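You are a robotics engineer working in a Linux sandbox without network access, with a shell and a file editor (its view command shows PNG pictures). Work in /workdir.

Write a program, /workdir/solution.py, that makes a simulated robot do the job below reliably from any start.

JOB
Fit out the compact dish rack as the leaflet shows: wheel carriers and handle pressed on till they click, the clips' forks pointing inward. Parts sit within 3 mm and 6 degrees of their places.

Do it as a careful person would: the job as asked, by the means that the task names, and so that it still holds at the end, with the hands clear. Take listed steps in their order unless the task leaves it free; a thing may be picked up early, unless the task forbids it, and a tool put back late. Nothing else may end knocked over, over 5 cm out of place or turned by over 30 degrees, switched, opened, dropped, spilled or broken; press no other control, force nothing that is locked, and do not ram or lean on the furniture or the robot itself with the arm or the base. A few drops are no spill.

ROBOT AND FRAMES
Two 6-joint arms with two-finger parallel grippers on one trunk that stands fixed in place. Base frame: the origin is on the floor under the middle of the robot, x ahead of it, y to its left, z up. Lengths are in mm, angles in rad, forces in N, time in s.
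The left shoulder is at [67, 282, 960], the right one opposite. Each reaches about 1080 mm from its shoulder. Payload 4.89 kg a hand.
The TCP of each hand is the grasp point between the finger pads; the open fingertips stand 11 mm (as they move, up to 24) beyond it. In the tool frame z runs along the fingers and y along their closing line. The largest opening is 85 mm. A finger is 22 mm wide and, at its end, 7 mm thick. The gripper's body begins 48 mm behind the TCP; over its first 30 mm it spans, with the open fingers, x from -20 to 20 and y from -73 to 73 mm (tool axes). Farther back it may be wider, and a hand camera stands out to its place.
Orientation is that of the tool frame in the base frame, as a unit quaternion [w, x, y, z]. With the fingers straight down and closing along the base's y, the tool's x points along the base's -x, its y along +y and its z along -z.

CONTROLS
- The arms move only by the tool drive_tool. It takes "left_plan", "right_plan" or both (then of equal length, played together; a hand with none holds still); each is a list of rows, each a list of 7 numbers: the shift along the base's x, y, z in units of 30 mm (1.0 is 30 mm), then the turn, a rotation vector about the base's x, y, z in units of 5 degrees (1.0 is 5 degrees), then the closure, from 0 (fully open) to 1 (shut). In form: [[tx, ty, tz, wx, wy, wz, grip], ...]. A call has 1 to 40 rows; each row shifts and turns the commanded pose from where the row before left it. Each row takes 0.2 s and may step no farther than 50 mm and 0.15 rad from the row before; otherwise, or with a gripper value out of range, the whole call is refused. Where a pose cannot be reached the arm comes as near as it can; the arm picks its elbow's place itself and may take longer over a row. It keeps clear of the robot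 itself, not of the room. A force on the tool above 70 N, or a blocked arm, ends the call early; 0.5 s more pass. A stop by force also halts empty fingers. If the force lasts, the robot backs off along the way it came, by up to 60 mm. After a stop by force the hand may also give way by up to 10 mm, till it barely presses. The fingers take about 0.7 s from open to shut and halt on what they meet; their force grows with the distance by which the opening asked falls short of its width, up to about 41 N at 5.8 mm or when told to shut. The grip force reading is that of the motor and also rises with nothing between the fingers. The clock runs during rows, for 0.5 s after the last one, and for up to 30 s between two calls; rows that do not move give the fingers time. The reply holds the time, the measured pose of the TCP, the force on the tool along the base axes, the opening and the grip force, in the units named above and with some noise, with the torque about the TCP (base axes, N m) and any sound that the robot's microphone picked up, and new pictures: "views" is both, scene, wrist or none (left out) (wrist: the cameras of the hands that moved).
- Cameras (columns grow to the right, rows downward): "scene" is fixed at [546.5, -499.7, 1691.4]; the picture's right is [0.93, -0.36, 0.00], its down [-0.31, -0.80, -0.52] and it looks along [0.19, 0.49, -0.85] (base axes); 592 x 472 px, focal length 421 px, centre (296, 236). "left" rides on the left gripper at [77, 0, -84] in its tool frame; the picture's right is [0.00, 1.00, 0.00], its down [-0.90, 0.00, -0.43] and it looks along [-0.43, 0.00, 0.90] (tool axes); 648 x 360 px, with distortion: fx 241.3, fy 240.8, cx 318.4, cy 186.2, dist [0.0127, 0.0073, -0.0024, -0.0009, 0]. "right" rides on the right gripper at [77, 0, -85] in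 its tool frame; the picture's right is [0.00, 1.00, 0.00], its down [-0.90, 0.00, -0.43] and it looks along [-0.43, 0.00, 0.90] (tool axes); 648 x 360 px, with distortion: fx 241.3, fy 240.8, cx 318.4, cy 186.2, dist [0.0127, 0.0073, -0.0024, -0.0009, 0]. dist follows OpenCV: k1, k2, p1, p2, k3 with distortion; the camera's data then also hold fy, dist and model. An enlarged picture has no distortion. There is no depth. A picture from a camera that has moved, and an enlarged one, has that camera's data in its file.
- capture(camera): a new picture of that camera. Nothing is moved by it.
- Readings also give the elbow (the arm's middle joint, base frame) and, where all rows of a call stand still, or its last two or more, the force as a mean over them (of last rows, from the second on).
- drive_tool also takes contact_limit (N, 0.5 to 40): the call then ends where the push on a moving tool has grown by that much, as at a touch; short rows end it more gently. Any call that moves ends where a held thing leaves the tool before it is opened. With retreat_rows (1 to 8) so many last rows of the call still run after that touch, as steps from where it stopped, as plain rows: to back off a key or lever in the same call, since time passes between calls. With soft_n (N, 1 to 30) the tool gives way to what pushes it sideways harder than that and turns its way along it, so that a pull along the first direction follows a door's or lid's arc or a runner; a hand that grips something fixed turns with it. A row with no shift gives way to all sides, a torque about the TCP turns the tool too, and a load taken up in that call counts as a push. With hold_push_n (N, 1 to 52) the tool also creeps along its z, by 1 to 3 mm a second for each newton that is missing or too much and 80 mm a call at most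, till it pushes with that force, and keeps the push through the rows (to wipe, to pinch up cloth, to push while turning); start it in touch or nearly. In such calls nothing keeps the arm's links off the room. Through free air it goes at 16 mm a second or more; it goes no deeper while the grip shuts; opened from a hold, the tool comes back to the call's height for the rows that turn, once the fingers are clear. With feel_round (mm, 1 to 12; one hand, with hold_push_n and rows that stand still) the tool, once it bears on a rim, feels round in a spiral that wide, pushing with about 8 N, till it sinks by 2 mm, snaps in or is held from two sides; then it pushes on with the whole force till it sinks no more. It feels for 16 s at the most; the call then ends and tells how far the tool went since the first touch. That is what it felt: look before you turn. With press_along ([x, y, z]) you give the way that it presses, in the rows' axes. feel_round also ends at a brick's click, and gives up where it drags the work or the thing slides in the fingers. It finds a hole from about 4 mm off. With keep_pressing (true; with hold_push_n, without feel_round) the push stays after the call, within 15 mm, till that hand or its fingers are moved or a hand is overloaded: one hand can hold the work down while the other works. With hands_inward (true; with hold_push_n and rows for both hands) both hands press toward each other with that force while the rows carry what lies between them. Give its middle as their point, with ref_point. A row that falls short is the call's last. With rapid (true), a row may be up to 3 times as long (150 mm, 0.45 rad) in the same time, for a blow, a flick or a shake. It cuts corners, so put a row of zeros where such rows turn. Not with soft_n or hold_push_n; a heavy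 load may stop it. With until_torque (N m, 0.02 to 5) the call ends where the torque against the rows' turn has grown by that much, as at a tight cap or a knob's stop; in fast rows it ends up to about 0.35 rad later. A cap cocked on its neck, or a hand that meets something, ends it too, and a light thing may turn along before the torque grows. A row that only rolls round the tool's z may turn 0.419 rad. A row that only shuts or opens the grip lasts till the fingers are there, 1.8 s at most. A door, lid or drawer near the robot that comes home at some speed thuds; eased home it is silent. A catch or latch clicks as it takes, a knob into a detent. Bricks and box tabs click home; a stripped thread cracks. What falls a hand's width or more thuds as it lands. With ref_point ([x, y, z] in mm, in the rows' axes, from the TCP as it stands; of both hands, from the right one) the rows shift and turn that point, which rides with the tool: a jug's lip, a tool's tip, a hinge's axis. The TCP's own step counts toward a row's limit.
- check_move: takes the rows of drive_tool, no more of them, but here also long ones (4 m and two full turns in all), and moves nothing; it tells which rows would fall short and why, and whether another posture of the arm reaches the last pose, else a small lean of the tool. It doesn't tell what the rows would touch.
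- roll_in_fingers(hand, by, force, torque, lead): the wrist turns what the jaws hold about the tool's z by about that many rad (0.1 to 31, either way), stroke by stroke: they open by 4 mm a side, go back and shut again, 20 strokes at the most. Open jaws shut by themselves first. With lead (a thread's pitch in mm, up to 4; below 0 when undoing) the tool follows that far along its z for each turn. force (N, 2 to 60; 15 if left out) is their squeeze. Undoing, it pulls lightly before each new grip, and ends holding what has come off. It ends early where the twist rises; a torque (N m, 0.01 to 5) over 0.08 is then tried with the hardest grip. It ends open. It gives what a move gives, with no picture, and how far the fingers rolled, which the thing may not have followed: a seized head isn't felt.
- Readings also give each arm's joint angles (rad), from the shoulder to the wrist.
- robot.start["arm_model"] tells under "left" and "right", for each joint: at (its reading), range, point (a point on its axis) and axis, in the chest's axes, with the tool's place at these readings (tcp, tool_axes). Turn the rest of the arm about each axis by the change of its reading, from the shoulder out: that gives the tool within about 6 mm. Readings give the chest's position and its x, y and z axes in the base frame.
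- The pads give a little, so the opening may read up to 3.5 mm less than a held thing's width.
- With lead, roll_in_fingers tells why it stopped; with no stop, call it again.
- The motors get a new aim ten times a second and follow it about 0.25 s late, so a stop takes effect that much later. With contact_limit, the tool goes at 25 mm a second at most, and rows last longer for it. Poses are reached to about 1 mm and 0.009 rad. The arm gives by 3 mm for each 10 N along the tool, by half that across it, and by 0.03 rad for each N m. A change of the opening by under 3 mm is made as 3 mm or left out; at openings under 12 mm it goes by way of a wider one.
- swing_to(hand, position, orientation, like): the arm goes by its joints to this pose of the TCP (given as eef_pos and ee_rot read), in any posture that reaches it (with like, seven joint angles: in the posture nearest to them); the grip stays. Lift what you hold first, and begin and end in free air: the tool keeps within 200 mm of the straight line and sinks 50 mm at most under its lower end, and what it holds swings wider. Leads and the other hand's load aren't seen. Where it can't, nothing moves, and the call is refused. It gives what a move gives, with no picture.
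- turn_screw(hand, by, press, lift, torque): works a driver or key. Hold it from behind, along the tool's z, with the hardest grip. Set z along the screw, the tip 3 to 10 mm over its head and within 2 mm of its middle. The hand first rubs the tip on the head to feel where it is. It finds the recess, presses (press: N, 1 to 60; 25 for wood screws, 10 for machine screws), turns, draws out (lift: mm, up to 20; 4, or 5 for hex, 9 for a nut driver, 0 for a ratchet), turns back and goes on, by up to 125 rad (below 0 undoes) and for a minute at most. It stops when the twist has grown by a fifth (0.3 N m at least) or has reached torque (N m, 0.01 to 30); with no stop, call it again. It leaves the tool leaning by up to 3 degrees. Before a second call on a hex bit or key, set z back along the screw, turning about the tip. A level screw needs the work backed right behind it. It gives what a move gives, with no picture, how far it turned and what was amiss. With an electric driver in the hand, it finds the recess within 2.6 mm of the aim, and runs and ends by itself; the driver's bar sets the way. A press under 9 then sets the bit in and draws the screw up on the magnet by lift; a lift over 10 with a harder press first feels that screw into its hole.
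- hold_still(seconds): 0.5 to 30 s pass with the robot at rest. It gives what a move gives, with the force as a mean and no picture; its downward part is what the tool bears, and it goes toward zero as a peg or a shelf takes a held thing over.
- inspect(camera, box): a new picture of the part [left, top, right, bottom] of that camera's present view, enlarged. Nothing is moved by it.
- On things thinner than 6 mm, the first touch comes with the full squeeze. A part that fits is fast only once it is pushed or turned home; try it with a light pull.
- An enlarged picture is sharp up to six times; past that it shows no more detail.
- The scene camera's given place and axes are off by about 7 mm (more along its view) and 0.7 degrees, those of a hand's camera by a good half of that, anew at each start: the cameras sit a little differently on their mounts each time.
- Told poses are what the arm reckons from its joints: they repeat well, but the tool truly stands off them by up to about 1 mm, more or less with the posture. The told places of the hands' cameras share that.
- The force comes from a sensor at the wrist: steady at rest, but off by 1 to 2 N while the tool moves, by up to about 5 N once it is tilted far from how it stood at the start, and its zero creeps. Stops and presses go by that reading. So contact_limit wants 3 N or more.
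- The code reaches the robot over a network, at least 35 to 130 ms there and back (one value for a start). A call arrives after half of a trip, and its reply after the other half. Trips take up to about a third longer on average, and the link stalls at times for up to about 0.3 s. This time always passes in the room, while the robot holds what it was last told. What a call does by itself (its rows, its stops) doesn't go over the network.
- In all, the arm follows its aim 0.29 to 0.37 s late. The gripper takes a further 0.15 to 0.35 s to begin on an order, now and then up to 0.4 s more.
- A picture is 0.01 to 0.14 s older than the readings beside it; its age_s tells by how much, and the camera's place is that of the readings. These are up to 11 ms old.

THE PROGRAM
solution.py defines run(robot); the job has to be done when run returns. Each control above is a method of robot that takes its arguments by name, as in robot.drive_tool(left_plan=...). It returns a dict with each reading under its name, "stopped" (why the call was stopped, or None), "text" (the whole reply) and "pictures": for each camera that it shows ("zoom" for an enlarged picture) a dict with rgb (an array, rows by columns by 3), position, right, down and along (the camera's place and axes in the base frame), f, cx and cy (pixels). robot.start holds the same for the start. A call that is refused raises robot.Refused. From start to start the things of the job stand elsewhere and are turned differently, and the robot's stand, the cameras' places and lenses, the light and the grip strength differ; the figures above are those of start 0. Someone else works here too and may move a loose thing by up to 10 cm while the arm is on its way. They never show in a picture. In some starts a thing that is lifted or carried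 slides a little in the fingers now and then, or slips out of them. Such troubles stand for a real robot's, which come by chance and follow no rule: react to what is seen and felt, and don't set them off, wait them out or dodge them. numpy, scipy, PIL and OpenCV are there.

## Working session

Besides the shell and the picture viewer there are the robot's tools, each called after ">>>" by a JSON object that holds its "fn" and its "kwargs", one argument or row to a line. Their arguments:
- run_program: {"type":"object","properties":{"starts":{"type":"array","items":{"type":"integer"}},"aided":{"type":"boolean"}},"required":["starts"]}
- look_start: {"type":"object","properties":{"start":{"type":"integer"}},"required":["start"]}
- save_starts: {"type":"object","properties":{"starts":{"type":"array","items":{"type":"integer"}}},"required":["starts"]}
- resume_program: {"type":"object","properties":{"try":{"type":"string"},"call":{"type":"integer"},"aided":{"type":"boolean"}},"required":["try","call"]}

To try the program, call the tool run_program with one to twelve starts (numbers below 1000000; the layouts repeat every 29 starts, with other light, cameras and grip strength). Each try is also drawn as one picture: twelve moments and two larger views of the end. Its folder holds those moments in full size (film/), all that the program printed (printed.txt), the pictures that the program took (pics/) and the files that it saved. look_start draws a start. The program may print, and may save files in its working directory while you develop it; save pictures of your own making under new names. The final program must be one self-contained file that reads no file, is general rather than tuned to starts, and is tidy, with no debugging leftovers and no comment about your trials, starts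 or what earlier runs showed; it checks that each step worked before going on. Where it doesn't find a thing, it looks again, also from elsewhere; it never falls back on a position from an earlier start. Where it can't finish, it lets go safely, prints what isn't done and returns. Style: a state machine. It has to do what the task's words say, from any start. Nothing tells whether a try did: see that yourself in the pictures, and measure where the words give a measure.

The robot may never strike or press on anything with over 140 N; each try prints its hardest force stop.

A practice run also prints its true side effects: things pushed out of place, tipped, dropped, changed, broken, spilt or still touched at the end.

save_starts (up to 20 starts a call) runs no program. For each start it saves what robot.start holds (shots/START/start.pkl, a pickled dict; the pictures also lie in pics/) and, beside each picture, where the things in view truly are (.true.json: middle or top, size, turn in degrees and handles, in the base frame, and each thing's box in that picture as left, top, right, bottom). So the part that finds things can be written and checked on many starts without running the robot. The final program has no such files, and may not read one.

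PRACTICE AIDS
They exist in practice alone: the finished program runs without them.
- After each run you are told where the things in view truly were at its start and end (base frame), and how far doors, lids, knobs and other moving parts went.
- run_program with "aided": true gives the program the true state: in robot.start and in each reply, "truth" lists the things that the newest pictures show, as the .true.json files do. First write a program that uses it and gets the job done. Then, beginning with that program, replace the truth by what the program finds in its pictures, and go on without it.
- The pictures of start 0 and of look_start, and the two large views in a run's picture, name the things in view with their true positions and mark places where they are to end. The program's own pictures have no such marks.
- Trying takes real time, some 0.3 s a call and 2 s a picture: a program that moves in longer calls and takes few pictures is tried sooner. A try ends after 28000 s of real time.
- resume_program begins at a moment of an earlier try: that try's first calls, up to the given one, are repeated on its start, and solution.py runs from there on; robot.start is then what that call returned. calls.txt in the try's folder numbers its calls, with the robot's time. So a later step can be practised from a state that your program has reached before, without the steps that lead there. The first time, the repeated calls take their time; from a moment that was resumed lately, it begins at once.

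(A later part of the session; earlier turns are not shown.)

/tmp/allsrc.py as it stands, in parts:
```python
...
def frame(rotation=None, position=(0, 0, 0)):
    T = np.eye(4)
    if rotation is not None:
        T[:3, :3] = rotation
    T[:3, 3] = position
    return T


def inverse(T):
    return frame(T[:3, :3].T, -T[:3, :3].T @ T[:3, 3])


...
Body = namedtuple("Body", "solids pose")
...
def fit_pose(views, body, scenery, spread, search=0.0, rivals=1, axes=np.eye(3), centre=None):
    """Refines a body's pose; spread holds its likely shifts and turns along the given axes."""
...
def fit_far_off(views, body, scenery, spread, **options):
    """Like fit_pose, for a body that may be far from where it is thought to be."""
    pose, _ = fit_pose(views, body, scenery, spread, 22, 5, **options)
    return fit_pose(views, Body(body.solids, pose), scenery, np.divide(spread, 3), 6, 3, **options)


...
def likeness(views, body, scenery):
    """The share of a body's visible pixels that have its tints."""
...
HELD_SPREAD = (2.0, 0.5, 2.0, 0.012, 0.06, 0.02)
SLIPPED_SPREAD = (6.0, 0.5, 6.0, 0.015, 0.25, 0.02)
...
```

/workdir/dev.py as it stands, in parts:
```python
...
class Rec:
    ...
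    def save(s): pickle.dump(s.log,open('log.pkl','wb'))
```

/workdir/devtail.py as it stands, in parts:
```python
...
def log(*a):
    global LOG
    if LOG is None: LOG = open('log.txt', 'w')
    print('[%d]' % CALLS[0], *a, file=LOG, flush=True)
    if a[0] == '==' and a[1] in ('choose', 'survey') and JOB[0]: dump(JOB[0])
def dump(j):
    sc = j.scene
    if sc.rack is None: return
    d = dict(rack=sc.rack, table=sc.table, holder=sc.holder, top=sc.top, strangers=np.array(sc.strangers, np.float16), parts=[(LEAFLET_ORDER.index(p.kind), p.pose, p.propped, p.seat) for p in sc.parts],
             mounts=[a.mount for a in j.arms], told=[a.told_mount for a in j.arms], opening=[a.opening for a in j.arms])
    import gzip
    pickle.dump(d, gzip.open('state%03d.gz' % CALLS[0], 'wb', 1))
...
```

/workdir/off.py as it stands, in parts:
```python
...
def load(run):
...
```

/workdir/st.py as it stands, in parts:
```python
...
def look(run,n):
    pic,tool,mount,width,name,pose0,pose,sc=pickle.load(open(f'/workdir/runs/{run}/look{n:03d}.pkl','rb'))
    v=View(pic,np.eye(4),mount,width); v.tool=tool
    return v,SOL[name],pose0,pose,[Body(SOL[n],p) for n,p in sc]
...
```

```bash
cd /workdir; awk '/MOVE handle/{p=1} p{print}' runs/019_start7/log.txt | grep -v "fitted\|align" | cut -c1-200 | head -90
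```

```text
[436] MOVE handle left r1(658,317) > r5(644,211) w28 tilt 45/45 cost 12.5
[436] == approach
[439]     look#68 handle shift [-0.57  1.28 -0.74] rot [ 0.01 -0.   -0.34] support 0.93 n 207
[439] == grasp
[442]     down off [-0.03  0.42  0.24] 0.3deg F [ 2.2 -1.1 -0.7] M [ 0.04  0.29 -0.09] w 38.1  
[443]     table off [-0.23  0.42 -0.76] 0.1deg F [ 1.6 -1.2 -0.6] M [-0.01  0.21 -0.04] w 38.1 contact 
[445]     shut off [-0.13  0.32  0.74] 0.3deg F [ 1.4 -0.9 -0.7] M [-0.01  0.2  -0.03] w 28.0  
[446] == carry
[448]     look#69 handle shift [ 0.43  0.24 -1.28] rot [-0.25  0.27 -0.05] support 1.00 n 146
[448] == set_down
[450]     set off [-0.08  0.39 -0.03] 0.1deg F [0.  1.1 1.4] M [-0.25  0.01 -0.1 ] w 28.0 contact 
[450] == release
[452] == choose
[452] MOVE handle left r5(644,212) > S0 w18 tilt 60/30 cost 6.5
[452] == approach
[455]     look#70 handle shift [-1.15 -1.49 -0.62] rot [ 0.02 -0.01  0.36] support 0.98 n 98
[455] == grasp
[458]     down off [0.41 0.19 0.72] 0.3deg F [ 2.4 -0.5 -1.6] M [-0.18  0.19 -0.14] w 28.0  
[459]     shut off [0.41 0.19 0.72] 0.3deg F [ 2.5 -0.6 -1.8] M [-0.2   0.2  -0.15] w 17.8  
[460] == carry
[462]     look#71 handle shift [-0.45 -0.23 -0.26] rot [-0.59 -0.19  0.66] support 0.68 n 57
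[462] == insert
[463]     look#72 rack shift [-0.16  0.78  0.38] rot [ 0.08 -0.03  0.  ] support 0.72 n 926
[466]     in off [ 0.01  0.04 14.76] 0.3deg F [-1.   1.1  1.7] M [-0.26 -0.18 -0.09] w 17.8 contact 
[471]     probe off [ 0.71  0.94 14.66] 0.4deg F [-0.4  0.   2. ] M [-0.15 -0.13 -0.05] w 17.8 contact 
[475]     probe off [-0.39 -1.46 14.66] 0.2deg F [-1.3  0.9  2.6] M [-0.29 -0.13 -0.05] w 17.8 contact 
[479]     probe off [ 0.91  0.24 14.56] 0.2deg F [-1.   0.7  1.5] M [-0.23 -0.2  -0.09] w 17.8 contact 
[482]     probe off [-1.39 -0.06 14.56] 0.3deg F [-2.   1.4  2.5] M [-0.33 -0.24 -0.12] w 17.8 contact 
[486]     probe off [-0.09  3.04 14.66] 0.3deg F [-0.7  1.1  1.9] M [-0.28 -0.16 -0.08] w 17.8 contact 
[491]     probe off [ 0.71 -3.66 14.36] 0.3deg F [-0.3  0.9  1.3] M [-0.22 -0.15 -0.06] w 17.8 contact 
[492] == carry
[494]     look#73 handle shift [-0.18 -0.48 -1.01] rot [-1.6  -0.02  0.2 ] support 0.77 n 57
[494] == insert
[495]     look#74 rack shift [-0.16  1.02  0.17] rot [ 0.04 -0.04 -0.03] support 0.74 n 914
[498]     in off [-0.21  0.13 13.54] 0.3deg F [-1.5  0.4  2.2] M [-0.19 -0.19 -0.1 ] w 17.8 contact 
[503]     probe off [ 0.19  2.53 13.44] 0.2deg F [-1.3  1.1  2.2] M [-0.29 -0.17 -0.09] w 17.8 contact 
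[506]     probe off [ 0.09 -2.87 13.44] 0.3deg F [-1.1  0.5  1.2] M [-0.19 -0.21 -0.11] w 17.8 contact 
[511]     probe off [ 1.79 -0.07 13.24] 0.4deg F [-1.6  1.1  2.1] M [-0.23 -0.17 -0.09] w 17.8 contact 
[516]     probe off [-1.71 -0.77 13.24] 0.3deg F [-1.7  1.3  1.9] M [-0.23 -0.2  -0.11] w 17.8 contact 
[521]     probe off [-0.51  5.63 13.24] 0.4deg F [-1.2  0.7  1.4] M [-0.22 -0.18 -0.08] w 17.8 contact 
[524]     probe off [-0.51 -5.47 13.24] 0.1deg F [-1.9  0.5  1.9] M [-0.22 -0.27 -0.14] w 17.8 contact 
[525] == carry
[527]     look#75 handle shift [-0.07 -0.32 -0.7 ] rot [-1.09  0.05 -0.06] support 0.72 n 57
[527] == insert
[528]     look#76 rack shift [-0.23  0.92  0.36] rot [ 0.09 -0.07  0.02] support 0.73 n 955
[532]     in off [-0.66  0.09 12.34] 0.4deg F [-1.   0.6  1.7] M [-0.22 -0.22 -0.11] w 17.8 contact 
[533]     pressed off [-0.36 -0.01 12.34] 0.4deg F [-2.4  2.1  7.3] M [-0.13 -0.2  -0.1 ] w 17.8  
[534]     pressed off [-0.36 -0.01 12.24] 0.5deg F [-3.   2.4 11.5] M [-0.03 -0.17 -0.08] w 17.8  
[535]     pressed off [-0.46 -0.11 12.24] 0.7deg F [-4.3  3.6 18.3] M [ 0.01 -0.19 -0.1 ] w 17.8  
[536]     pressed off [-0.46 -0.21 12.14] 0.9deg F [-4.9  4.3 22. ] M [ 0.11 -0.18 -0.09] w 17.8  
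[537]     pressed off [-0.36 -0.31 12.14] 1.0deg F [-5.5  4.8 26.2] M [ 0.21 -0.18 -0.08] w 17.8  
[538]     pressed off [-0.46 -0.51 12.04] 1.2deg F [-6.   5.9 32.9] M [ 0.3  -0.12 -0.05] w 17.8  
[539]     pressed off [-0.36 -0.61 11.94] 1.4deg F [-7.   6.5 37.1] M [ 0.41 -0.17 -0.08] w 17.8  
[540]     pressed off [-0.46 -0.61 11.94] 1.4deg F [-6.2  5.2 43.5] M [ 0.45 -0.11 -0.06] w 17.8  
[541]     pressed off [-0.46 -0.71 11.84] 1.6deg F [-6.7  6.  47.7] M [ 0.52 -0.12 -0.07] w 17.8  
[542]     pressed off [-0.06 -1.31  0.24] 1.2deg F [-3.1  1.3 29. ] M [ 0.38 -0.22 -0.17] w 17.8  
[543]     pressed off [-0.06 -1.41  0.24] 1.4deg F [-5.2  3.9 35.5] M [ 0.35 -0.16 -0.07] w 17.8  
[544]     pressed off [-0.16 -1.71 -0.26] 1.6deg F [-5.8  4.5 38.3] M [ 0.52 -0.16 -0.05] w 17.8  
[545]     pressed off [-0.16 -1.61 -4.46] 1.3deg F [-4.7  2.9 35.9] M [ 0.34 -0.19 -0.06] w 17.8  
[546]     pressed off [-0.16 -1.61 -6.36] 1.3deg F [-4.2  2.4 37.1] M [ 0.29 -0.24 -0.1 ] w 17.5  
[547]     eased off [ 0.44 -1.61 -6.36] 1.3deg F [-0.9  1.7  1.2] M [-0.23 -0.21 -0.13] w 17.5  
[547] == push
[552]     pushed off [0.35 0.07 0.32] 0.0deg F [-0.8  1.9  0.4] M [-0.27 -0.17 -0.08] w 0.0  
[553]     pressed off [ 0.35 -0.13 -2.68] 0.0deg F [-1.5  1.3  0.7] M [-0.23 -0.24 -0.15] w 0.0  
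[554]     pressed off [ 0.25  0.07 -4.58] 0.0deg F [-1.1  1.1  0.8] M [-0.21 -0.2  -0.1 ] w 0.0  
[555]     pressed off [ 0.45  0.07 -7.68] 0.0deg F [-1.7  1.2  0.9] M [-0.23 -0.28 -0.15] w 0.0  
[556] == verify
[558]     look#77 handle shift [-1.1  -0.02  0.02] rot [ 0.   -0.08  0.  ] support 0.43 n 110
[558] TROUBLE the handle doesn't seem to sit right
[559] == recover
[559] == survey
[580]   odd handle 0.46 [663.  60. 772.] 0.68
[580]   odd handle 0.44 [661.  48. 767.] 0.68
[580]   odd handle 0.44 [658.  50. 750.] 0.63
[580]   odd handle 0.44 [665.  55. 777.] 0.74
[580]   odd handle 0.44 [659.  48. 752.] 0.61
[580]   odd handle 0.43 [664.  49. 771.] 0.65
[580]   odd handle 0.43 [663.  29. 782.] 0.58
[580]   odd handle 0.43 [667.  60. 791.] 0.51
[580]   odd handle 0.42 [662.  52. 763.] 0.62
[580]   odd handle 0.42 [676.  29. 810.] 0.52
[580] stock {'handle': 1} 
[580] == choose
[580] == survey
[602]   odd handle 0.36 [661.  40. 797.] 0.38
[602]   odd handle 0.34 [661.  48. 799.] 0.32
[602]   odd handle 0.34 [677.  37. 794.] 0.4
[602]   odd handle 0.33 [676.  28. 812.] 0.33
[602]   odd handle 0.33 [673.  41. 782.] 0.36
[602]   odd handle 0.33 [678.  45. 795.] 0.57
```

```bash
cd /workdir; awk '/slipped out/{p=1} p{print}' runs/019_start18/log.txt | grep -v "fitted\|align\|==" | cut -c1-330 | head -60
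```

```text
[319] TROUBLE the tine row slipped out
[344]   odd tine row 0.45 [942.  33. 874.] 0.06
[344]   odd tine row 0.44 [1000.  -55.  812.] 0.21
[344]   odd tine row 0.44 [1007.  -10.  809.] 0.21
[344]   odd tine row 0.44 [1002.   -9.  814.] 0.21
[344]   odd tine row 0.43 [801.  24. 803.] 0.35
[344]   odd tine row 0.43 [1006.  -37.  809.] 0.26
[344]   odd tine row 0.43 [786.  27. 777.] 0.8
[344]   odd tine row 0.43 [1006.  -26.  811.] 0.23
[344]   odd tine row 0.43 [787.  27. 818.] 0.22
[344]   odd tine row 0.42 [747.  33. 794.] 0.24
[344] stock {} divi.r0^(884,-366)0.85 divi.r0^(903,-288)0.83 divi.r0^(894,-327)0.81 tine.r0(984,313)0.74 bask.r0(805,-466)0.70 hand.r0(632,273)0.57 clip.r0(964,-209)0.56 clip.r0(670,-466)0.52 tine.r0^(775,27)0.57
[344] MOVE tine row left r0(775,27) > S3 w12 tilt 1/0 cost 0.3
[347]     look#45 tine row shift [-0.79  0.43 -0.32] rot [0.16 0.51 0.18] support 0.92 n 174
[350]     down off [ 0.26  0.25 -0.15] 0.4deg F [-1.1 -0.8 -0.2] M [ 0.13 -0.15  0.01] w 22.3  
[351]     shut off [ 0.26 -0.05 -0.15] 0.3deg F [-1.  -2.2 -0.3] M [ 0.02 -0.16  0.03] w 12.0  
[353] TROUBLE the tine row slipped out
[378]   odd tine row 0.5 [937.  51. 870.] 0.12
[378]   odd tine row 0.48 [933.  47. 870.] 0.1
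[378]   odd tine row 0.48 [939.  38. 874.] 0.09
[378]   odd tine row 0.48 [947.  31. 874.] 0.1
[378]   odd tine row 0.46 [947.  33. 873.] 0.09
[378]   odd tine row 0.45 [943.  50. 862.] 0.08
[378]   odd tine row 0.44 [924.  48. 870.] 0.11
[378]   odd tine row 0.43 [925.  45. 870.] 0.13
[378]   odd tine row 0.42 [1002.  -18.  813.] 0.14
[378]   odd tine row 0.42 [937.  45. 865.] 0.13
[378] stock {'tine row': 1} divi.r0^(894,-326)0.85 divi.r0^(904,-287)0.84 divi.r0^(884,-365)0.83 clip.r0(669,-465)0.81 bask.r0(805,-466)0.78 hand.r0(632,273)0.74 tine.r0(984,313)0.73 clip.r0(964,-209)0.55
[378] MOVE tine row left r0(984,313) > S3 w12 tilt 15/15 cost 1.0
[381]     look#46 tine row shift [-0.72  0.02 -0.4 ] rot [0.   0.04 0.17] support 0.97 n 169
[384]     down off [ 0.05  0.12 -0.11] 0.3deg F [-1.8 -0.2 -0.5] M [ 0.08 -0.28 -0.01] w 22.1  
[385]     shut off [ 0.05  0.12 -0.11] 0.3deg F [-1.6 -0.6 -0.4] M [ 0.16 -0.3  -0.02] w 12.0  
[387] TROUBLE the left hand didn't get where it should
[390] TROUBLE the left hand didn't get where it should
[394]     look#47 tine row shift [ 0.21 -0.05  0.16] rot [-1.65 -0.88  0.42] support 0.87 n 122
[398]     set off [-0.44 -0.1  -5.  ] 0.3deg F [-0.5 -0.9 -1. ] M [ 0.16 -0.06 -0.04] w 12.0 contact 
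[422]   odd tine row 0.55 [755.  27. 796.] 0.25
[422]   odd tine row 0.49 [761.  28. 798.] 0.3
[422]   odd tine row 0.48 [750.  28. 822.] 0.24
[422]   odd tine row 0.47 [765.  27. 814.] 0.36
[422]   odd tine row 0.46 [808.  27. 832.] 0.36
[422]   odd tine row 0.46 [749.  29. 797.] 0.39
[422]   odd tine row 0.46 [752.  28. 801.] 0.22
[422]   odd tine row 0.46 [775.  28. 795.] 0.49
[422]   odd tine row 0.45 [766.  27. 801.] 0.33
[422]   odd tine row 0.45 [812.  23. 822.] 0.25
[422] stock {'tine row': 1} divi.r0^(884,-364)0.89 divi.r0^(894,-327)0.87 divi.r0^(903,-288)0.87 clip.r0(670,-465)0.86 hand.r0(632,273)0.80 tine.r0(687,396)0.72 bask.r0(805,-466)0.61 clip.r0(964,-209)0.48
[422] MOVE tine row left r0(687,396) > S3 w12 tilt 0/0 cost 0.3
[425]     look#48 tine row shift [ 0.17 -0.67 -0.42] rot [ 0.03 -0.01  0.08] support 0.94 n 178
[428]     down off [ 0.1 -0.   0.5] 0.3deg F [-1.3 -0.3  0.2] M [ 0.04 -0.17  0.03] w 22.1  
[429]     shut off [ 0.1 -0.1  0.6] 0.3deg F [-1.3 -0.7  0.9] M [ 0.13 -0.11  0.03] w 12.0  
[431] TROUBLE the left hand didn't get where it should
[434] TROUBLE the left hand didn't get where it should
[438]     look#49 tine row shift [-1.61  2.28  0.15] rot [ 3.19  1.98 -0.05] support 0.89 n 131
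[442]     set off [ 0.35 -0.38 -4.2 ] 0.3deg F [-1.  -0.7 -0.1] M [ 0.12 -0.12  0.05] w 12.0 contact 
[466]   odd tine row 0.46 [776.  26. 768.] 0.78
[466]   odd tine row 0.45 [797.  27. 811.] 0.35
[466]   odd tine row 0.44 [769.  28. 776.] 0.78
[466]   odd tine row 0.44 [782.  23. 824.] 0.47
[466]   odd tine row 0.44 [798.  28. 832.] 0.04
```

```bash
cd /workdir; python3 - <<'EOF'
from PIL import Image
ims=[Image.open(f'runs/019_start7/look{n:03d}.jpg') for n in (68,69,70,71,75,77)]
W=Image.new('RGB',(648*2,360*3))
for i,im in enumerate(ims): W.paste(im.resize((648,360)),(648*(i%2),360*(i//2)))
W.save('/tmp/s.png')
EOF
grep "stock" runs/019_start7/log.txt | cut -c1-600 | head -3
```

```text
[24] stock {} divi.r0^(873,-231)0.81 divi.r0^(872,-271)0.76 divi.r0^(872,-310)0.76 tine.r0(992,313)0.74 tine.r0(864,313)0.74 tine.r0(965,122)0.73 whee.r0(737,-298)0.70 hand.r1(658,317)0.70 whee.r0(800,-261)0.68 clip.r0(658,-290)0.67 bask.r0(883,-397)0.66 tine.r0(746,303)0.65 whee.r1(937,-188)0.64 tine.r0(700,321)0.62 whee.r1(587,-178)0.55 clip.r0(663,-423)0.54
[580] stock {'handle': 1} 
[602] stock {'handle': 1} 
```

View /tmp/s.png

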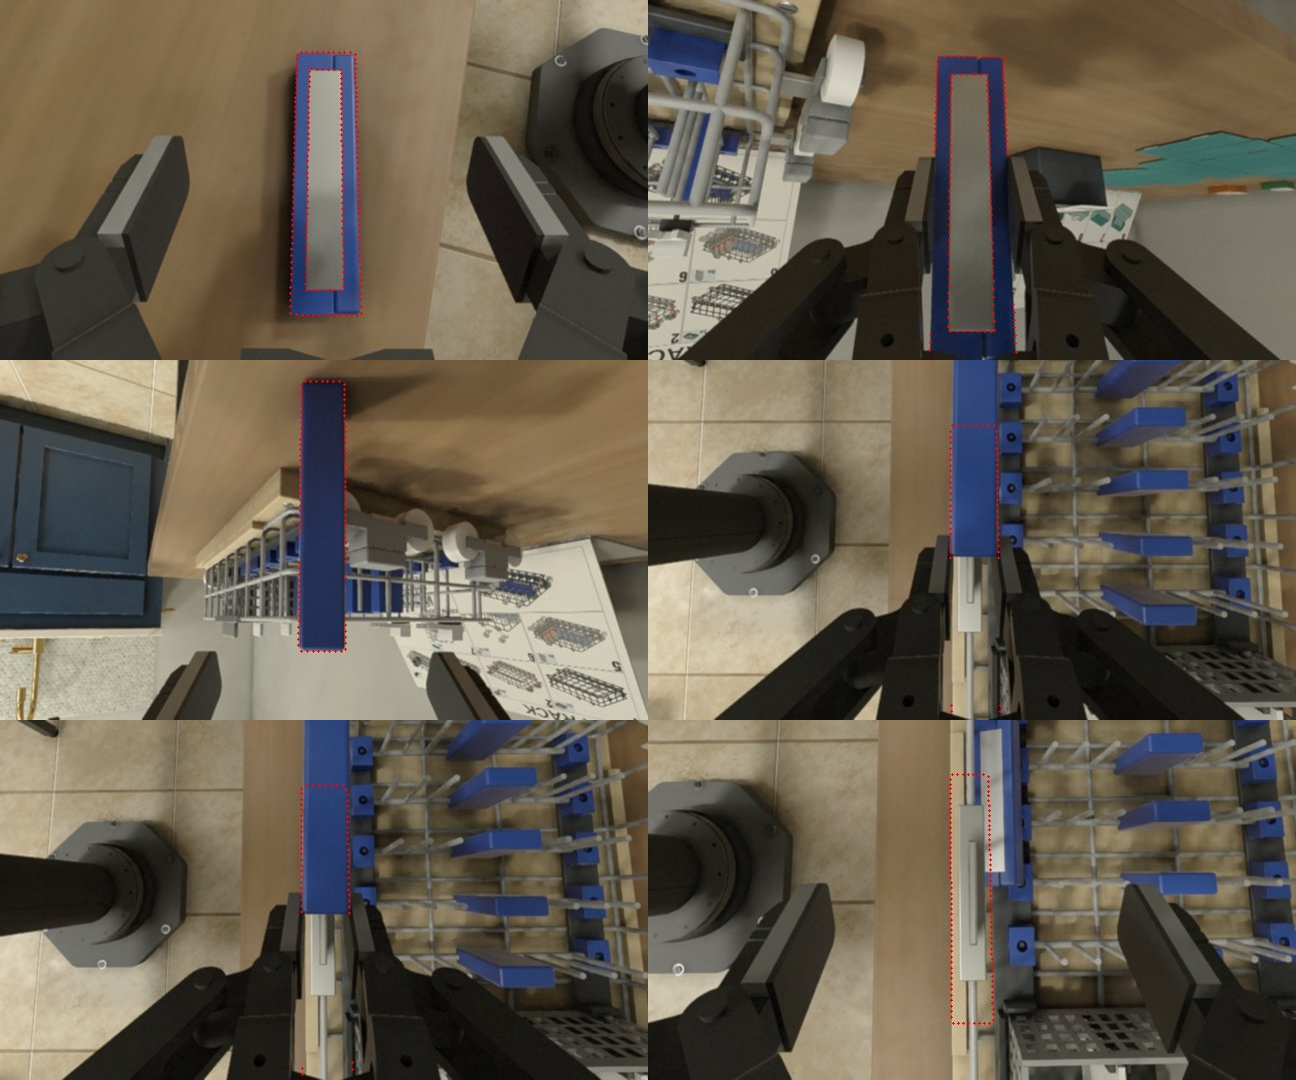

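```bash
cd /workdir; cat > t36.py <<'EOF'
import re,glob,collections,numpy as np,pickle
R=collections.defaultdict(list); ALL=[]
for f in sorted(glob.glob('runs/01[4-9]_start*/log.txt')+glob.glob('runs/0[2-9]*_start*/log.txt')):
    st=None
    for l in open(f):
        m=re.search(r'== (\w+)',l)
        if m: st=m.group(1)
        m=re.search(r'MOVE (.*?) (left|right) (\S+) > (\S+) w(\d+) tilt (\S+)',l)
        if m: mv=m.groups()
        m=re.search(r'look#(\d+) (.*?) shift \[(.*?)\] rot \[(.*?)\] support (\S+) n (\d+)',l)
        if m and st=='carry':
            e=(f.split('/')[1],int(m.group(1)),mv,np.array(m.group(3).split(),float),np.array(m.group(4).split(),float),float(m.group(5)),int(m.group(6)))
            R[m.group(2)].append(e); ALL.append(e)
pickle.dump(ALL,open('/tmp/held.pkl','wb'))
for k,v in R.items():
    s=np.array([e[5] for e in v]); print(k,len(v),'quantiles',np.quantile(s,[0,.02,.1,.5]).round(2))
    for e in v:
        if e[5]<0.62 or np.linalg.norm(e[3])>5 or np.linalg.norm(e[4])>5 or (k=='handle' and e[5]<.8): print('    ',e[0],e[1],e[2][2][:2],e[2][3][:2],'w'+e[2][4],e[2][5],e[3].round(1),e[4].round(1),e[5],e[6])
EOF
python3 t36.py
```

```text
wheel carrier 167 quantiles [0.59 0.65 0.74 0.91]
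     016_start2 9 r0 S1 w36 0/0 [ 0.8 -1.8 -3. ] [-4.8 -0.8  1.1] 0.83 161
     016_start2 11 r0 S1 w36 0/0 [-1.2 -2.  -0.8] [-6.1  1.1 -1. ] 0.85 151
     016_start2 13 r0 S1 w36 0/0 [-0.2 -1.8 -0.9] [-5.   0.1 -0.2] 0.84 170
     016_start2 21 r0 S1 w36 0/0 [-0.1 -0.   0.3] [-0.3  0.1  0. ] 0.59 84
     016_start2 25 r0 S1 w36 0/0 [-1.8 -1.9 -2.3] [-3.   4.   0.4] 0.7 160
     017_start16 9 r0 S3 w36 0/0 [ 0.3 -1.1 -5.5] [ 1.2 -0.3 -0.1] 0.92 99
     017_start19 13 r0 S3 w36 0/0 [-0.1 -0.6 -5. ] [1.2 0.  0.2] 0.96 102
     017_start2 24 r0 S3 w36 0/0 [ 0.4 -1.5 -6. ] [ 1.4 -0.3 -0.2] 0.9 105
tine row 97 quantiles [0.77 0.79 0.84 0.94]
     019_start7 41 r0 S4 w32 15/15 [ 0.6  0.5 -5.1] [-0.1 -0.4  0.1] 0.8 208
basket 15 quantiles [0.67 0.7  0.77 0.79]
     016_start6 43 r0 S0 w3 0/0 [-1.1  0.6 -5. ] [0.3 4.  0.4] 0.79 231
divider 53 quantiles [0.39 0.49 0.66 0.94]
     016_start14 51 r0 S2 w6 1/0 [0.6 5.8 0.5] [ 5.  -0.2 -0.9] 0.69 50
     016_start14 53 r0 S2 w6 1/0 [ 0.5 -8.4  0.4] [-6.3 -0.2 -0.4] 0.75 42
     016_start15 54 r0 S2 w6 2/0 [-0.7  4.6  0.3] [3.9 0.4 1.1] 0.5 52
     016_start15 56 r0 S2 w6 2/0 [ 0.2  4.9 -0.4] [ 3.7 -0.3 -0.3] 0.39 57
     016_start15 58 r0 S2 w6 2/0 [  0.  -11.8   0.6] [-9.  -0.2 -0.3] 0.49 41
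     016_start15 59 r0 S2 w6 2/0 [-0.1  5.9 -1. ] [ 4.2 -0.4  0.2] 0.75 47
     016_start15 64 r0 S0 w6 12/15 [-0.   5.2  0.4] [ 4.  -0.  -0.1] 0.93 47
     016_start6 50 r0 S0 w6 1/0 [-0.2  4.7  0.3] [3.8 0.3 0.4] 0.51 46
     016_start6 52 r0 S0 w6 1/0 [  0.4 -14.3  -3.7] [-13.7  -0.2  -0.1] 0.74 38
clip 35 quantiles [0.54 0.56 0.67 0.87]
     019_start13 58 r0 S0 w20 30/30 [ 0.3 -0.1 -1.2] [-0.1  2.   0.2] 0.54 66
     019_start7 65 r0 S0 w20 30/30 [ 0.8 -0.1 -0.6] [ 0.   1.5 -0.2] 0.57 66
handle 30 quantiles [0.6  0.65 0.75 0.94]
     016_start15 86 r3 S0 w18 60/30 [ 0.7 -2.9  2.2] [-1.8 -0.6 -1.3] 0.75 59
     016_start9 73 r0 S0 w18 0/0 [ 0.6  0.6 -1. ] [ 0.9 -0.1 -0.9] 0.6 67
     017_start17 75 r3 S0 w18 60/30 [ 0.4 -0.2 -1.7] [-0.5 -0.6 -1.4] 0.77 63
     017_start2 78 r1 r3 w28 45/45 [ 0.6 -0.6 -0.9] [0.2 0.8 0.5] 0.75 77
     019_start19 78 r0 S0 w18 0/0 [  0.4  -1.  -15.8] [ 2.2 -0.2 -1.1] 0.81 68
     019_start7 71 r5 S0 w18 60/30 [-0.4 -0.2 -0.3] [-0.6 -0.2  0.7] 0.68 57
     019_start7 73 r5 S0 w18 60/30 [-0.2 -0.5 -1. ] [-1.6 -0.   0.2] 0.77 57
     019_start7 75 r5 S0 w18 60/30 [-0.1 -0.3 -0.7] [-1.1  0.  -0.1] 0.72 57
```

```bash
cd /workdir; awk '/MOVE handle/{p=1} p{print}' runs/019_start19/log.txt | grep -v "fitted\|align\|==" | cut -c1-200 | head -40; python3 - <<'EOF'
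from PIL import Image
ims=[Image.open(f'runs/{r}/look{n:03d}.jpg') for r,n in (('019_start19',78),('016_start9',73),('019_start13',58),('016_start15',86))]
W=Image.new('RGB',(648*2,360*2))
for i,im in enumerate(ims): W.paste(im.resize((648,360)),(648*(i%2),360*(i//2)))
W.save('/tmp/s.png')
EOF
```

```text
[592] MOVE handle left r0(687,440) > S0 w18 tilt 0/0 cost 1.8
[595]     look#76 handle shift [-0.02  0.24 -0.14] rot [-0.01  0.   -0.19] support 0.93 n 108
[598]     down off [0.42 0.27 0.17] 0.3deg F [ 0.1 -0.1 -0.1] M [ 0.02  0.03 -0.02] w 27.9  
[599]     shut off [0.42 0.27 0.27] 0.3deg F [ 0.2 -0.2 -0.1] M [ 0.06  0.03 -0.02] w 18.0  
[601]     HEARD thud stopped in row 7 (left hand): the held thing left the tool; the commanded pose is now the measured one
[601] TROUBLE the handle slipped out
[627] stock {} hand.r0(692,460)0.58
[627] MOVE handle left r0(692,460) > S0 w18 tilt 0/0 cost 1.8
[630]     look#77 handle shift [-0.34  0.79 -0.16] rot [-0.    0.   -0.11] support 0.93 n 108
[633]     down off [-0.4  -0.16 -0.32] 0.2deg F [ 0.1  0.7 -0.4] M [-0.1   0.01 -0.01] w 28.4  
[634]     shut off [-0.4  -0.16 -0.32] 0.2deg F [-0.1  0.7 -0.2] M [-0.1   0.   -0.02] w 18.0  
[638]     look#78 handle shift [  0.36  -0.97 -15.85] rot [ 2.21 -0.18 -1.13] support 0.81 n 68
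[640]     look#79 handle shift [ 0.98 -0.58 -1.78] rot [-1.5  -0.47  0.93] support 0.95 n 82
[641]     look#80 rack shift [ 0.62  0.32 -2.69] rot [-0.02  0.23 -0.11] support 0.81 n 857
[644]     in off [ 0.13 -0.48 -0.37] 0.4deg F [-1.1 -0.6  1.8] M [-0.01 -0.07 -0.02] w 18.0  
[645]     pressed off [ 0.13 -0.48 -0.47] 0.4deg F [-1.6  0.2  5.9] M [-0.01 -0.02 -0.03] w 18.0  
[646]     pressed off [ 0.13 -0.48 -0.57] 0.4deg F [-2.9  0.8 12.1] M [ 0.    0.02 -0.06] w 18.0  
[647]     pressed off [ 0.13 -0.58 -0.67] 0.4deg F [-3.8  1.  16.2] M [ 0.02  0.08 -0.07] w 18.0  
[648]     HEARD snap None
[648]     pressed off [-0.17 -0.88 -1.47] 0.4deg F [-5.   1.2 20.5] M [ 0.    0.17 -0.05] w 18.0  snap
[649]     eased off [-0.17 -0.88 -1.47] 0.4deg F [ 0.4 -0.2 -2.4] M [-0.04 -0.02 -0.03] w 18.0  
[653]     look#81 handle shift [-0.28 -0.58 -1.47] rot [ 0.03 -0.25  0.05] support 0.98 n 109
[674] stock {} 
[676] real time 1994 cpu 266 robot time 1576.5 1583.1
```

View /tmp/s.png

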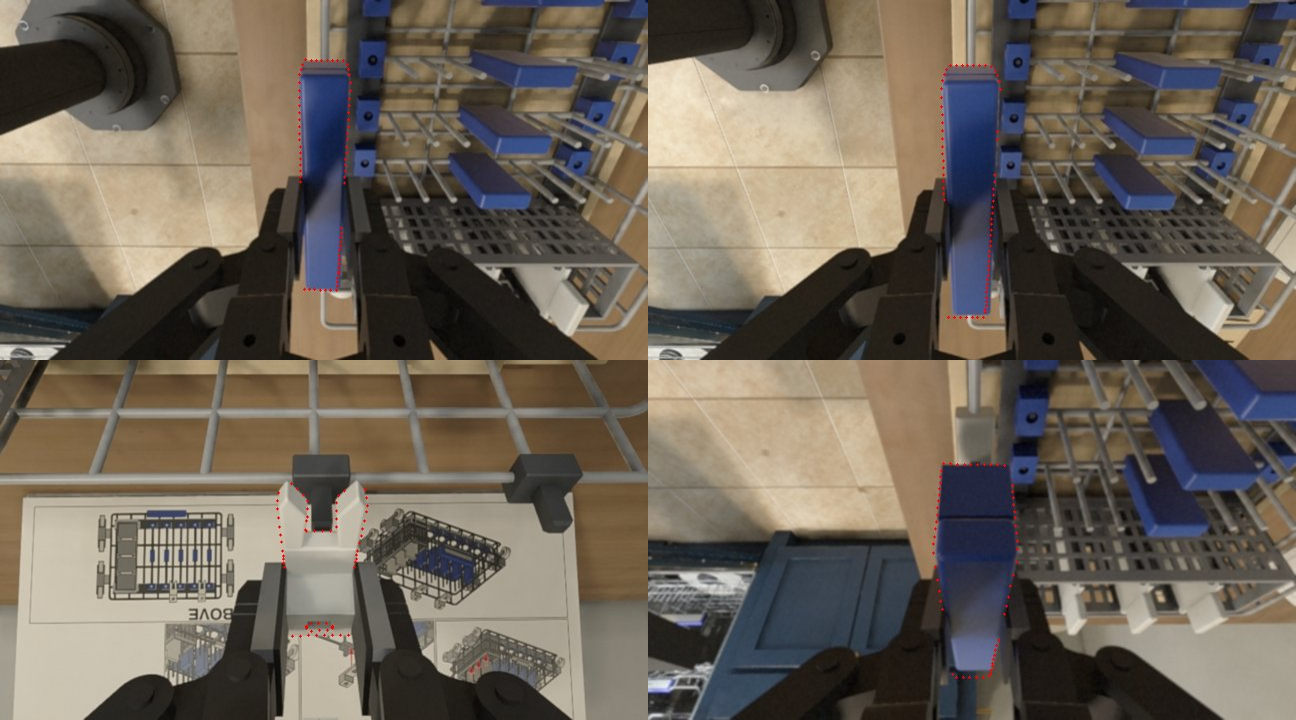

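```bash
cd /workdir; cat > t37.py <<'EOF'
from st import *
A=[e for e in pickle.load(open('/tmp/held.pkl','rb')) if e[2][0]=='handle']
for e in A[int(sys.argv[1])::2]:
    v,sol,p0,p1,sc=look(e[0],e[1]); axes={"axes": v.tool[:3, :3], "centre": v.tool[:3, 3]}
    pose,fit=fit_pose([v],Body(sol,p0),sc,HELD_SPREAD,10,5,**axes)
    out=['%s:%d %s base %.2f/%d/%.2f |'%(e[0],e[1],e[2][5],fit.support,fit.count,likeness([v],Body(sol,pose),sc))]
    for s in (-60,-40,-20,0,20,40,60):
        q,f=fit_far_off([v],Body(sol,p0@frame(None,s*Y)),sc,SLIPPED_SPREAD,**axes)
        d=(inverse(p0)@q)[:3,3]
        out.append('(%d,%d)%.2f/%d/%.2f'%(d[1],d[2],f.support,f.count,likeness([v],Body(sol,q),sc)))
    print(*out)
EOF
export OMP_NUM_THREADS=1; time (python3 t37.py 0 > /tmp/a.txt & python3 t37.py 1 > /tmp/b.txt; wait); sort /tmp/a.txt /tmp/b.txt | cut -c1-220
```

```text
016_start14:66 45/45 base 0.99/146/0.97 | (-59,0)0.72/63/0.77 (-39,0)0.79/77/0.85 (-19,0)0.85/113/0.89 (0,0)1.00/146/0.98 (20,0)0.59/160/0.76 (39,0)0.52/147/0.73 (59,0)0.47/118/0.68
016_start14:68 60/30 base 0.86/57/0.92 | (-54,-7)0.81/24/0.84 (-41,2)0.60/32/0.87 (-24,2)0.78/37/0.91 (0,0)1.00/55/0.92 (3,-7)0.81/75/0.93 (22,-14)0.75/86/0.77 (51,-19)0.75/83/0.65
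016_start15:84 45/45 base 0.86/76/0.92 | (-59,0)0.32/38/0.29 (-28,0)0.44/70/0.87 (0,0)0.87/76/0.91 (0,0)0.86/76/0.91 (14,0)0.29/93/0.47 (38,0)0.48/126/0.06 (60,-1)0.00/0/0.20
016_start15:86 60/30 base 0.73/61/0.80 | (-39,-29)0.20/46/0.78 (-36,3)0.29/70/0.61 (-18,4)0.45/60/0.69 (-5,3)0.85/60/0.78 (11,1)0.50/62/0.50 (34,0)0.62/65/0.40 (55,-1)0.60/109/0.38
016_start5:72 45/45 base 1.00/146/0.96 | (-59,0)0.46/119/0.67 (-40,0)0.52/148/0.72 (-20,0)0.58/163/0.74 (0,0)1.00/146/0.96 (19,0)0.87/112/0.91 (39,0)0.82/79/0.88 (59,0)0.77/64/0.82
016_start5:74 60/30 base 0.95/61/0.98 | (-56,0)0.62/74/0.62 (-35,0)0.61/75/0.66 (0,1)0.89/63/0.98 (1,4)0.98/61/0.96 (26,6)0.80/40/0.99 (42,7)0.72/28/1.00 (57,7)0.79/20/1.00
016_start6:73 45/45 base 0.99/145/0.97 | (-58,0)0.49/120/0.67 (-44,0)0.57/140/0.71 (-18,0)0.62/159/0.76 (-1,0)0.99/145/0.97 (20,0)0.86/111/0.88 (41,0)0.80/80/0.82 (60,0)0.76/63/0.74
016_start6:75 60/30 base 0.98/64/0.99 | (-54,-7)0.74/78/0.65 (-36,-5)0.82/85/0.69 (0,-1)0.91/69/1.00 (0,1)0.93/72/0.99 (25,4)0.82/50/0.99 (44,5)0.73/33/1.00 (56,3)0.62/24/1.00
016_start8:67 45/45 base 0.84/79/0.95 | (-57,0)0.08/244/0.47 (-40,0)0.43/83/0.15 (-20,0)0.34/88/0.55 (-1,0)0.90/71/0.97 (6,0)0.67/66/0.97 (29,0)0.40/75/0.84 (52,0)0.39/49/0.18
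016_start8:69 60/30 base 0.97/72/0.96 | (-55,-4)0.72/30/0.97 (-44,8)0.65/33/0.97 (-24,6)0.76/45/0.96 (0,1)0.97/72/0.96 (15,2)0.66/82/0.76 (35,2)0.68/75/0.67 (57,3)0.66/72/0.63
016_start9:73 0/0 base 0.60/74/0.79 | (-61,10)0.42/30/0.41 (-46,10)0.45/38/0.49 (-24,7)0.42/49/0.66 (0,-3)0.72/74/0.82 (10,-1)0.70/82/0.62 (38,-4)0.57/65/0.50 (62,-5)0.67/60/0.51
017_start17:72 45/45 base 0.91/66/0.95 | (-52,0)0.36/77/0.80 (-34,0)0.42/73/0.80 (-5,0)0.74/68/0.95 (0,0)0.91/69/0.94 (23,0)0.29/87/0.54 (41,0)0.18/120/0.14 (57,0)0.24/46/0.08
017_start17:75 60/30 base 0.77/63/0.75 | (-39,-31)0.17/43/0.72 (-41,5)0.33/52/0.25 (-11,2)0.63/57/0.59 (-3,0)0.84/65/0.75 (17,1)0.51/66/0.43 (32,-2)0.57/62/0.44 (55,-5)0.60/97/0.42
017_start17:77 60/30 base 0.86/65/0.75 | (-60,4)0.36/49/0.17 (-37,4)0.31/61/0.46 (0,-6)0.76/59/0.80 (-2,2)0.83/64/0.74 (0,0)0.85/62/0.75 (35,0)0.69/66/0.40 (57,-2)0.57/101/0.36
017_start2:78 45/45 base 0.75/77/0.86 | (-58,0)0.46/39/0.27 (-30,0)0.37/73/0.83 (-4,0)0.69/60/0.90 (-1,0)0.75/76/0.86 (15,0)0.54/84/0.61 (42,0)0.26/123/0.16 (58,-1)0.41/208/0.42
017_start2:80 60/30 base 0.97/65/0.93 | (-57,-2)0.59/73/0.61 (-38,-2)0.59/76/0.65 (-15,-2)0.68/79/0.79 (0,1)0.95/66/0.93 (24,3)0.74/46/0.97 (40,4)0.62/37/0.97 (43,-1)0.78/32/0.96
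019_start13:69 10/10 base 0.98/128/0.98 | (-55,-2)0.48/98/0.57 (-37,-1)0.52/107/0.60 (-18,-1)0.68/114/0.73 (0,-1)1.00/129/0.98 (20,-1)0.53/137/0.42 (40,-1)0.47/133/0.47 (60,0)0.37/122/0.52
019_start13:71 45/45 base 1.00/133/0.98 | (-59,0)0.72/57/0.83 (-40,0)0.78/71/0.89 (0,0)1.00/135/0.98 (0,0)1.00/135/0.97 (17,0)0.63/158/0.76 (39,-1)0.50/148/0.72 (58,-1)0.44/125/0.69
019_start13:73 60/30 base 0.96/49/0.85 | (-56,-2)0.75/8/0.68 (-37,-1)0.59/29/0.75 (1,0)0.98/44/0.85 (0,1)1.00/45/0.85 (24,-2)0.69/72/0.66 (29,0)0.79/60/0.62 (58,0)0.73/60/0.62
019_start16:77 45/45 base 0.87/76/0.94 | (-52,0)0.31/44/0.14 (-30,0)0.41/73/0.86 (0,0)0.86/69/0.95 (-1,0)0.86/76/0.92 (14,0)0.35/81/0.71 (39,0)0.28/124/0.09 (60,0)0.40/107/0.43
019_start16:79 60/30 base 0.98/55/0.96 | (-51,-14)0.73/81/0.64 (-34,-10)0.78/87/0.67 (-15,0)0.69/78/0.77 (0,-4)0.95/63/0.97 (0,-1)0.98/53/0.96 (34,-1)0.62/29/1.00 (58,-1)0.34/8/1.00
019_start18:85 0/0 base 0.94/52/0.83 | (-72,30)0.16/17/0.47 (-35,-2)0.44/57/0.67 (-1,0)0.92/51/0.86 (-2,-4)0.95/55/0.87 (0,0)0.71/59/0.80 (39,0)0.67/48/0.52 (58,-9)0.74/53/0.55
019_start19:78 0/0 base 0.51/82/0.68 | (-53,-10)0.23/63/0.37 (-49,10)0.23/32/0.37 (-1,-10)0.56/73/0.78 (0,-15)0.81/68/0.76 (-6,-9)0.74/73/0.75 (27,-17)0.55/77/0.53 (42,-24)0.54/72/0.51
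019_start19:79 0/0 base 0.95/82/0.79 | (-64,10)0.27/37/0.43 (-53,16)0.45/29/0.47 (-4,-3)0.95/76/0.84 (-1,-3)0.94/84/0.81 (-3,-2)0.82/70/0.80 (33,-5)0.60/67/0.52 (40,-16)0.55/69/0.54
019_start3:69 45/45 base 1.00/145/0.94 | (-59,0)0.68/66/0.75 (-39,0)0.73/84/0.78 (-19,0)0.83/116/0.85 (0,0)0.99/144/0.94 (15,0)0.64/156/0.75 (32,0)0.54/159/0.68 (59,0)0.47/121/0.67
019_start3:71 60/30 base 0.96/50/0.96 | (-58,-3)0.73/106/0.54 (-38,-2)0.72/61/0.52 (-9,-1)0.71/57/0.73 (2,-2)0.96/48/0.96 (13,0)0.73/54/0.93 (36,-3)0.59/46/0.88 (52,-5)0.60/45/0.80
019_start7:69 45/45 base 1.00/146/0.95 | (-59,0)0.69/65/0.71 (-39,0)0.76/84/0.76 (-19,0)0.81/116/0.81 (1,0)1.00/146/0.95 (19,0)0.61/159/0.76 (39,0)0.53/149/0.73 (59,0)0.48/120/0.67
019_start7:71 60/30 base 0.68/57/0.61 | (-57,-4)0.30/10/0.00 (-37,-2)0.50/30/0.18 (-23,0)0.76/37/0.44 (-2,-1)0.82/56/0.60 (16,-4)0.79/76/0.78 (29,-5)0.89/77/0.86 (56,-8)0.90/75/1.00
019_start7:73 60/30 base 0.77/57/0.60 | (-57,-2)0.24/10/0.00 (-40,0)0.49/24/0.14 (-21,0)0.74/39/0.46 (-2,-1)0.83/56/0.59 (16,-3)0.84/76/0.78 (28,-4)0.94/77/0.85 (56,-7)0.97/75/0.99
019_start7:75 60/30 base 0.72/57/0.59 | (-59,0)0.26/10/0.00 (-39,0)0.43/25/0.15 (-21,-1)0.72/38/0.44 (-1,-1)0.81/56/0.59 (14,-3)0.84/73/0.75 (44,-5)0.89/74/0.91 (58,-6)0.97/72/0.99
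real	0m21.074s
user	0m35.523s
sys	0m0.448s
```

```bash
cd /workdir; grep -n "" runs/016_start2/log.txt | sed -n 25,110p | grep -v "==" | cut -c1-170 | head -60
```

```text
25:[48]     look#3 wheel carrier shift [ 0.37 -0.17  0.48] rot [ 0.18 -0.07 -0.34] support 0.94 n 152
27:[48] MOVE wheel carrier right r1(646,-208) > r0(738,-258) w36 tilt 60/30 cost 8.3
29:[50]     look#4 wheel carrier shift [-1.97 -1.62 -0.81] rot [ 0.01 -0.    0.25] support 0.96 n 208
31:[55]     down off [-0.25  0.84 -0.5 ] 0.4deg F [-0.7 -0.9  1.3] M [0.01 0.17 0.07] w 46.4  
32:[56]     table off [-0.35  0.94 -1.8 ] 0.3deg F [ 0.1 -0.3  2.3] M [-0.05  0.22  0.07] w 46.4 contact 
33:[58]     shut off [-0.35  0.84  0.2 ] 0.3deg F [ 0.1 -0.9  1.5] M [0.02 0.23 0.12] w 36.0  
35:[61]     look#5 wheel carrier shift [-0.86 -0.24 -1.7 ] rot [-0.01 -0.65 -0.3 ] support 0.94 n 162
37:[65]     set off [ 0.02  0.42 -0.88] 0.3deg F [-0.1  0.   0.7] M [ 0.04 -0.01  0.  ] w 36.0 contact 
40:[67] MOVE wheel carrier right r0(737,-257) > S1 w36 tilt 0/0 cost 1.7
42:[70]     look#6 wheel carrier shift [ 0.26 -0.52 -0.68] rot [-0.   -0.08  0.22] support 0.94 n 214
44:[75]     down off [-0.35  0.61 -0.2 ] 0.3deg F [ 0.1 -0.2  1.5] M [0.04 0.02 0.01] w 46.0  
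45:[76]     shut off [-0.35  0.61  0.  ] 0.3deg F [ 0.  -0.3  1.4] M [0.05 0.01 0.01] w 36.0  
47:[79]     look#7 wheel carrier shift [-0.61 -1.33 -2.54] rot [0.7  0.42 0.09] support 0.73 n 160
49:[80]     look#8 rack shift [-1.14  0.36 -1.06] rot [ 0.   -0.03 -0.  ] support 0.86 n 376
50:[84]     in off [ 0.62 -0.49  8.57] 0.6deg F [ 0.3 -0.3  1. ] M [-0.04 -0.06  0.03] w 36.0 contact 
51:[89]     probe off [-0.18 -1.99  8.87] 0.3deg F [-0.1  0.4 -0.7] M [-0.13 -0.03  0.01] w 36.0 contact 
52:[94]     probe off [ 0.82 -0.49  8.97] 0.5deg F [-0.5 -0.4 -1.7] M [-0.04 -0.03  0.04] w 36.0 contact 
53:[97]     probe off [ 0.42 -3.99 16.67] 0.5deg F [-0.2 -1.1 -0.9] M [0.03 0.06 0.  ] w 36.0 contact 
54:[102]     probe off [0.82 0.01 9.07] 0.4deg F [-1.  -1.5 -2.1] M [ 0.12 -0.13  0.  ] w 36.0 contact 
55:[105]     probe off [ 0.62 -0.89  9.17] 0.3deg F [ 0.  -0.1 -1.7] M [ 0.09 -0.1  -0.01] w 36.0 contact 
56:[106]     felt off [-1.48 -3.09  9.17] 2.0deg F [ 0.  -0.1  0.5] M [ 0.06  0.07 -0.01] w 36.0 stopped in row 3 (right hand): it sank and bears again, or is held from t
58:[109]     look#9 wheel carrier shift [ 0.83 -1.85 -2.98] rot [-4.83 -0.75  1.08] support 0.83 n 161
60:[110]     look#10 rack shift [ 2.17 -0.28 -0.12] rot [ 0.03 -0.04  0.13] support 0.27 n 387
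61:[114]     in off [ 0.21 -0.34 12.45] 0.3deg F [-0.9 -1.6 -1. ] M [0.22 0.08 0.29] w 36.0 contact 
62:[119]     probe off [-0.49 -1.64 12.15] 0.2deg F [-1.5 -0.1 -1. ] M [ 0.01 -0.01  0.19] w 36.0 contact 
63:[124]     probe off [-0.09 -0.14 12.35] 0.4deg F [-2.2 -1.4 -0.8] M [0.03 0.03 0.19] w 36.0 contact 
64:[129]     probe off [ 0.91 -4.14 16.35] 0.5deg F [-2.   0.2  3.7] M [-0.03  0.01  0.02] w 36.0 contact 
65:[134]     probe off [ 0.31  0.66 12.15] 0.8deg F [-1.1 -2.8 -1.6] M [0.21 0.1  0.26] w 36.0 contact 
66:[138]     probe off [-0.29 -0.74 12.35] 0.5deg F [ 0.1 -1.1 -2.2] M [0.23 0.06 0.27] w 36.0 contact 
67:[139]     felt off [ 1.31 -5.04 11.15] 3.3deg F [-0.6  0.6  0.2] M [0.15 0.19 0.37] w 36.0 stopped in row 3 (right hand): it sank and bears again, or is held from two 
69:[142]     look#11 wheel carrier shift [-1.18 -2.05 -0.79] rot [-6.12  1.1  -0.95] support 0.85 n 151
71:[143]     look#12 rack shift [ 1.24 -0.36 -0.39] rot [ 0.04 -0.04  0.08] support 0.24 n 446
72:[147]     in off [ 1.88 -2.85 12.06] 0.7deg F [ 0.3 -1.  -0.8] M [-0.12 -0.09 -0.07] w 36.0 contact 
73:[152]     probe off [ 1.48 -3.25 12.26] 0.8deg F [-0.5 -1.  -2.3] M [-0.05 -0.04 -0.05] w 36.0 contact 
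74:[157]     probe off [ 2.38 -2.55 12.56] 0.9deg F [-0.1 -2.9 -2.2] M [ 0.16 -0.14 -0.03] w 36.0 contact 
75:[160]     probe off [ 0.48 -4.25 16.56] 0.5deg F [-0.9 -1.3 -1. ] M [ 0.02 -0.04 -0.07] w 36.0 contact 
76:[165]     probe off [ 2.78 -1.35 12.66] 0.9deg F [-0.3 -2.8 -2.5] M [ 0.18 -0.09  0.04] w 36.0 contact 
77:[170]     probe off [ 1.38 -1.45 12.76] 0.9deg F [-0.4 -1.6 -1.4] M [-0.06 -0.06 -0.02] w 36.0 contact 
78:[171]     felt off [ 4.68 -5.45 12.06] 4.0deg F [1.1 0.1 3.3] M [ 0.04 -0.18 -0.02] w 36.0  
80:[174]     look#13 wheel carrier shift [-0.15 -1.77 -0.87] rot [-5.04  0.14 -0.19] support 0.84 n 170
82:[175]     look#14 rack shift [ 2.68 -0.7   0.41] rot [-0.04  0.01  0.09] support 0.27 n 489
83:[179]     in off [ 0.67 -1.91 11.83] 0.5deg F [ 0.3 -2.   0. ] M [-0.03 -0.04 -0.03] w 36.0 contact 
84:[181]     probe off [ 1.17 -2.01 12.03] 0.4deg F [-0.5 -0.8 -0.7] M [ 0.   -0.02 -0.03] w 36.0 contact 
85:[186]     probe off [ 1.27 -1.01 11.73] 0.6deg F [-0.2 -1.6 -1.8] M [ 0.04 -0.07  0.01] w 36.0 contact 
86:[189]     probe off [ 1.67 -4.71 15.53] 0.7deg F [-2.  -0.8  3.2] M [ 0.14  0.08 -0.01] w 36.0 contact 
87:[194]     probe off [ 1.47 -0.61 11.83] 0.4deg F [ 1.  -2.  -2.1] M [0.03 0.06 0.04] w 36.0 contact 
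88:[199]     probe off [ 0.27 -0.91 11.83] 0.4deg F [-0.7 -1.8 -0.1] M [ 0.03 -0.06 -0.04] w 36.0 contact 
89:[200]     felt off [ 4.47 -5.81 10.43] 4.2deg F [ 11.  -12.7   3.3] M [-0.37 -0.58 -0.08] w 36.0  
90:[201] TROUBLE the wheel carrier doesn't go home
93:[205]     look#15 wheel carrier shift [ 0.45 -1.27 -0.85] rot [-1.23 -0.23  0.45] support 0.93 n 180
95:[208]     set off [ 0.3   0.41 -0.55] 0.4deg F [-0.7 -1.2  1.2] M [ 0.18 -0.05  0.03] w 36.0 contact 
98:[210] MOVE wheel carrier right r0(670,-227) > S1 w36 tilt 0/0 cost 1.7
100:[213]     look#16 wheel carrier shift [-0.61  0.25 -0.73] rot [-0.04  0.07 -0.93] support 0.91 n 213
102:[217]     down off [-0.83 -0.09  0.66] 0.3deg F [-0.7 -0.9  1. ] M [ 0.12 -0.09  0.02] w 46.4  
103:[218]     shut off [-0.93 -0.09  0.86] 0.3deg F [-0.8 -0.7  1.2] M [ 0.12 -0.08  0.02] w 36.0  
105:[221]     look#17 wheel carrier shift [-0.06  0.2   0.08] rot [-1.41  0.08 -0.16] support 0.70 n 110
107:[222]     look#18 rack shift [-0.18 -2.91  0.41] rot [-0.05 -0.02 -0.2 ] support 0.28 n 540
108:[226]     in off [ 0.03 -0.42 22.08] 0.5deg F [ 0.3 -1.1  2.7] M [0.18 0.01 0.01] w 36.0 contact 
109:[231]     probe off [-0.17  2.18 22.28] 0.4deg F [-0.9 -0.9  1.9] M [ 0.13 -0.14  0.01] w 36.0 contact 
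110:[234]     probe off [-0.07 -2.22 22.18] 0.1deg F [-1.5 -0.5  2.2] M [ 0.08 -0.13  0.02] w 36.0 contact 
```

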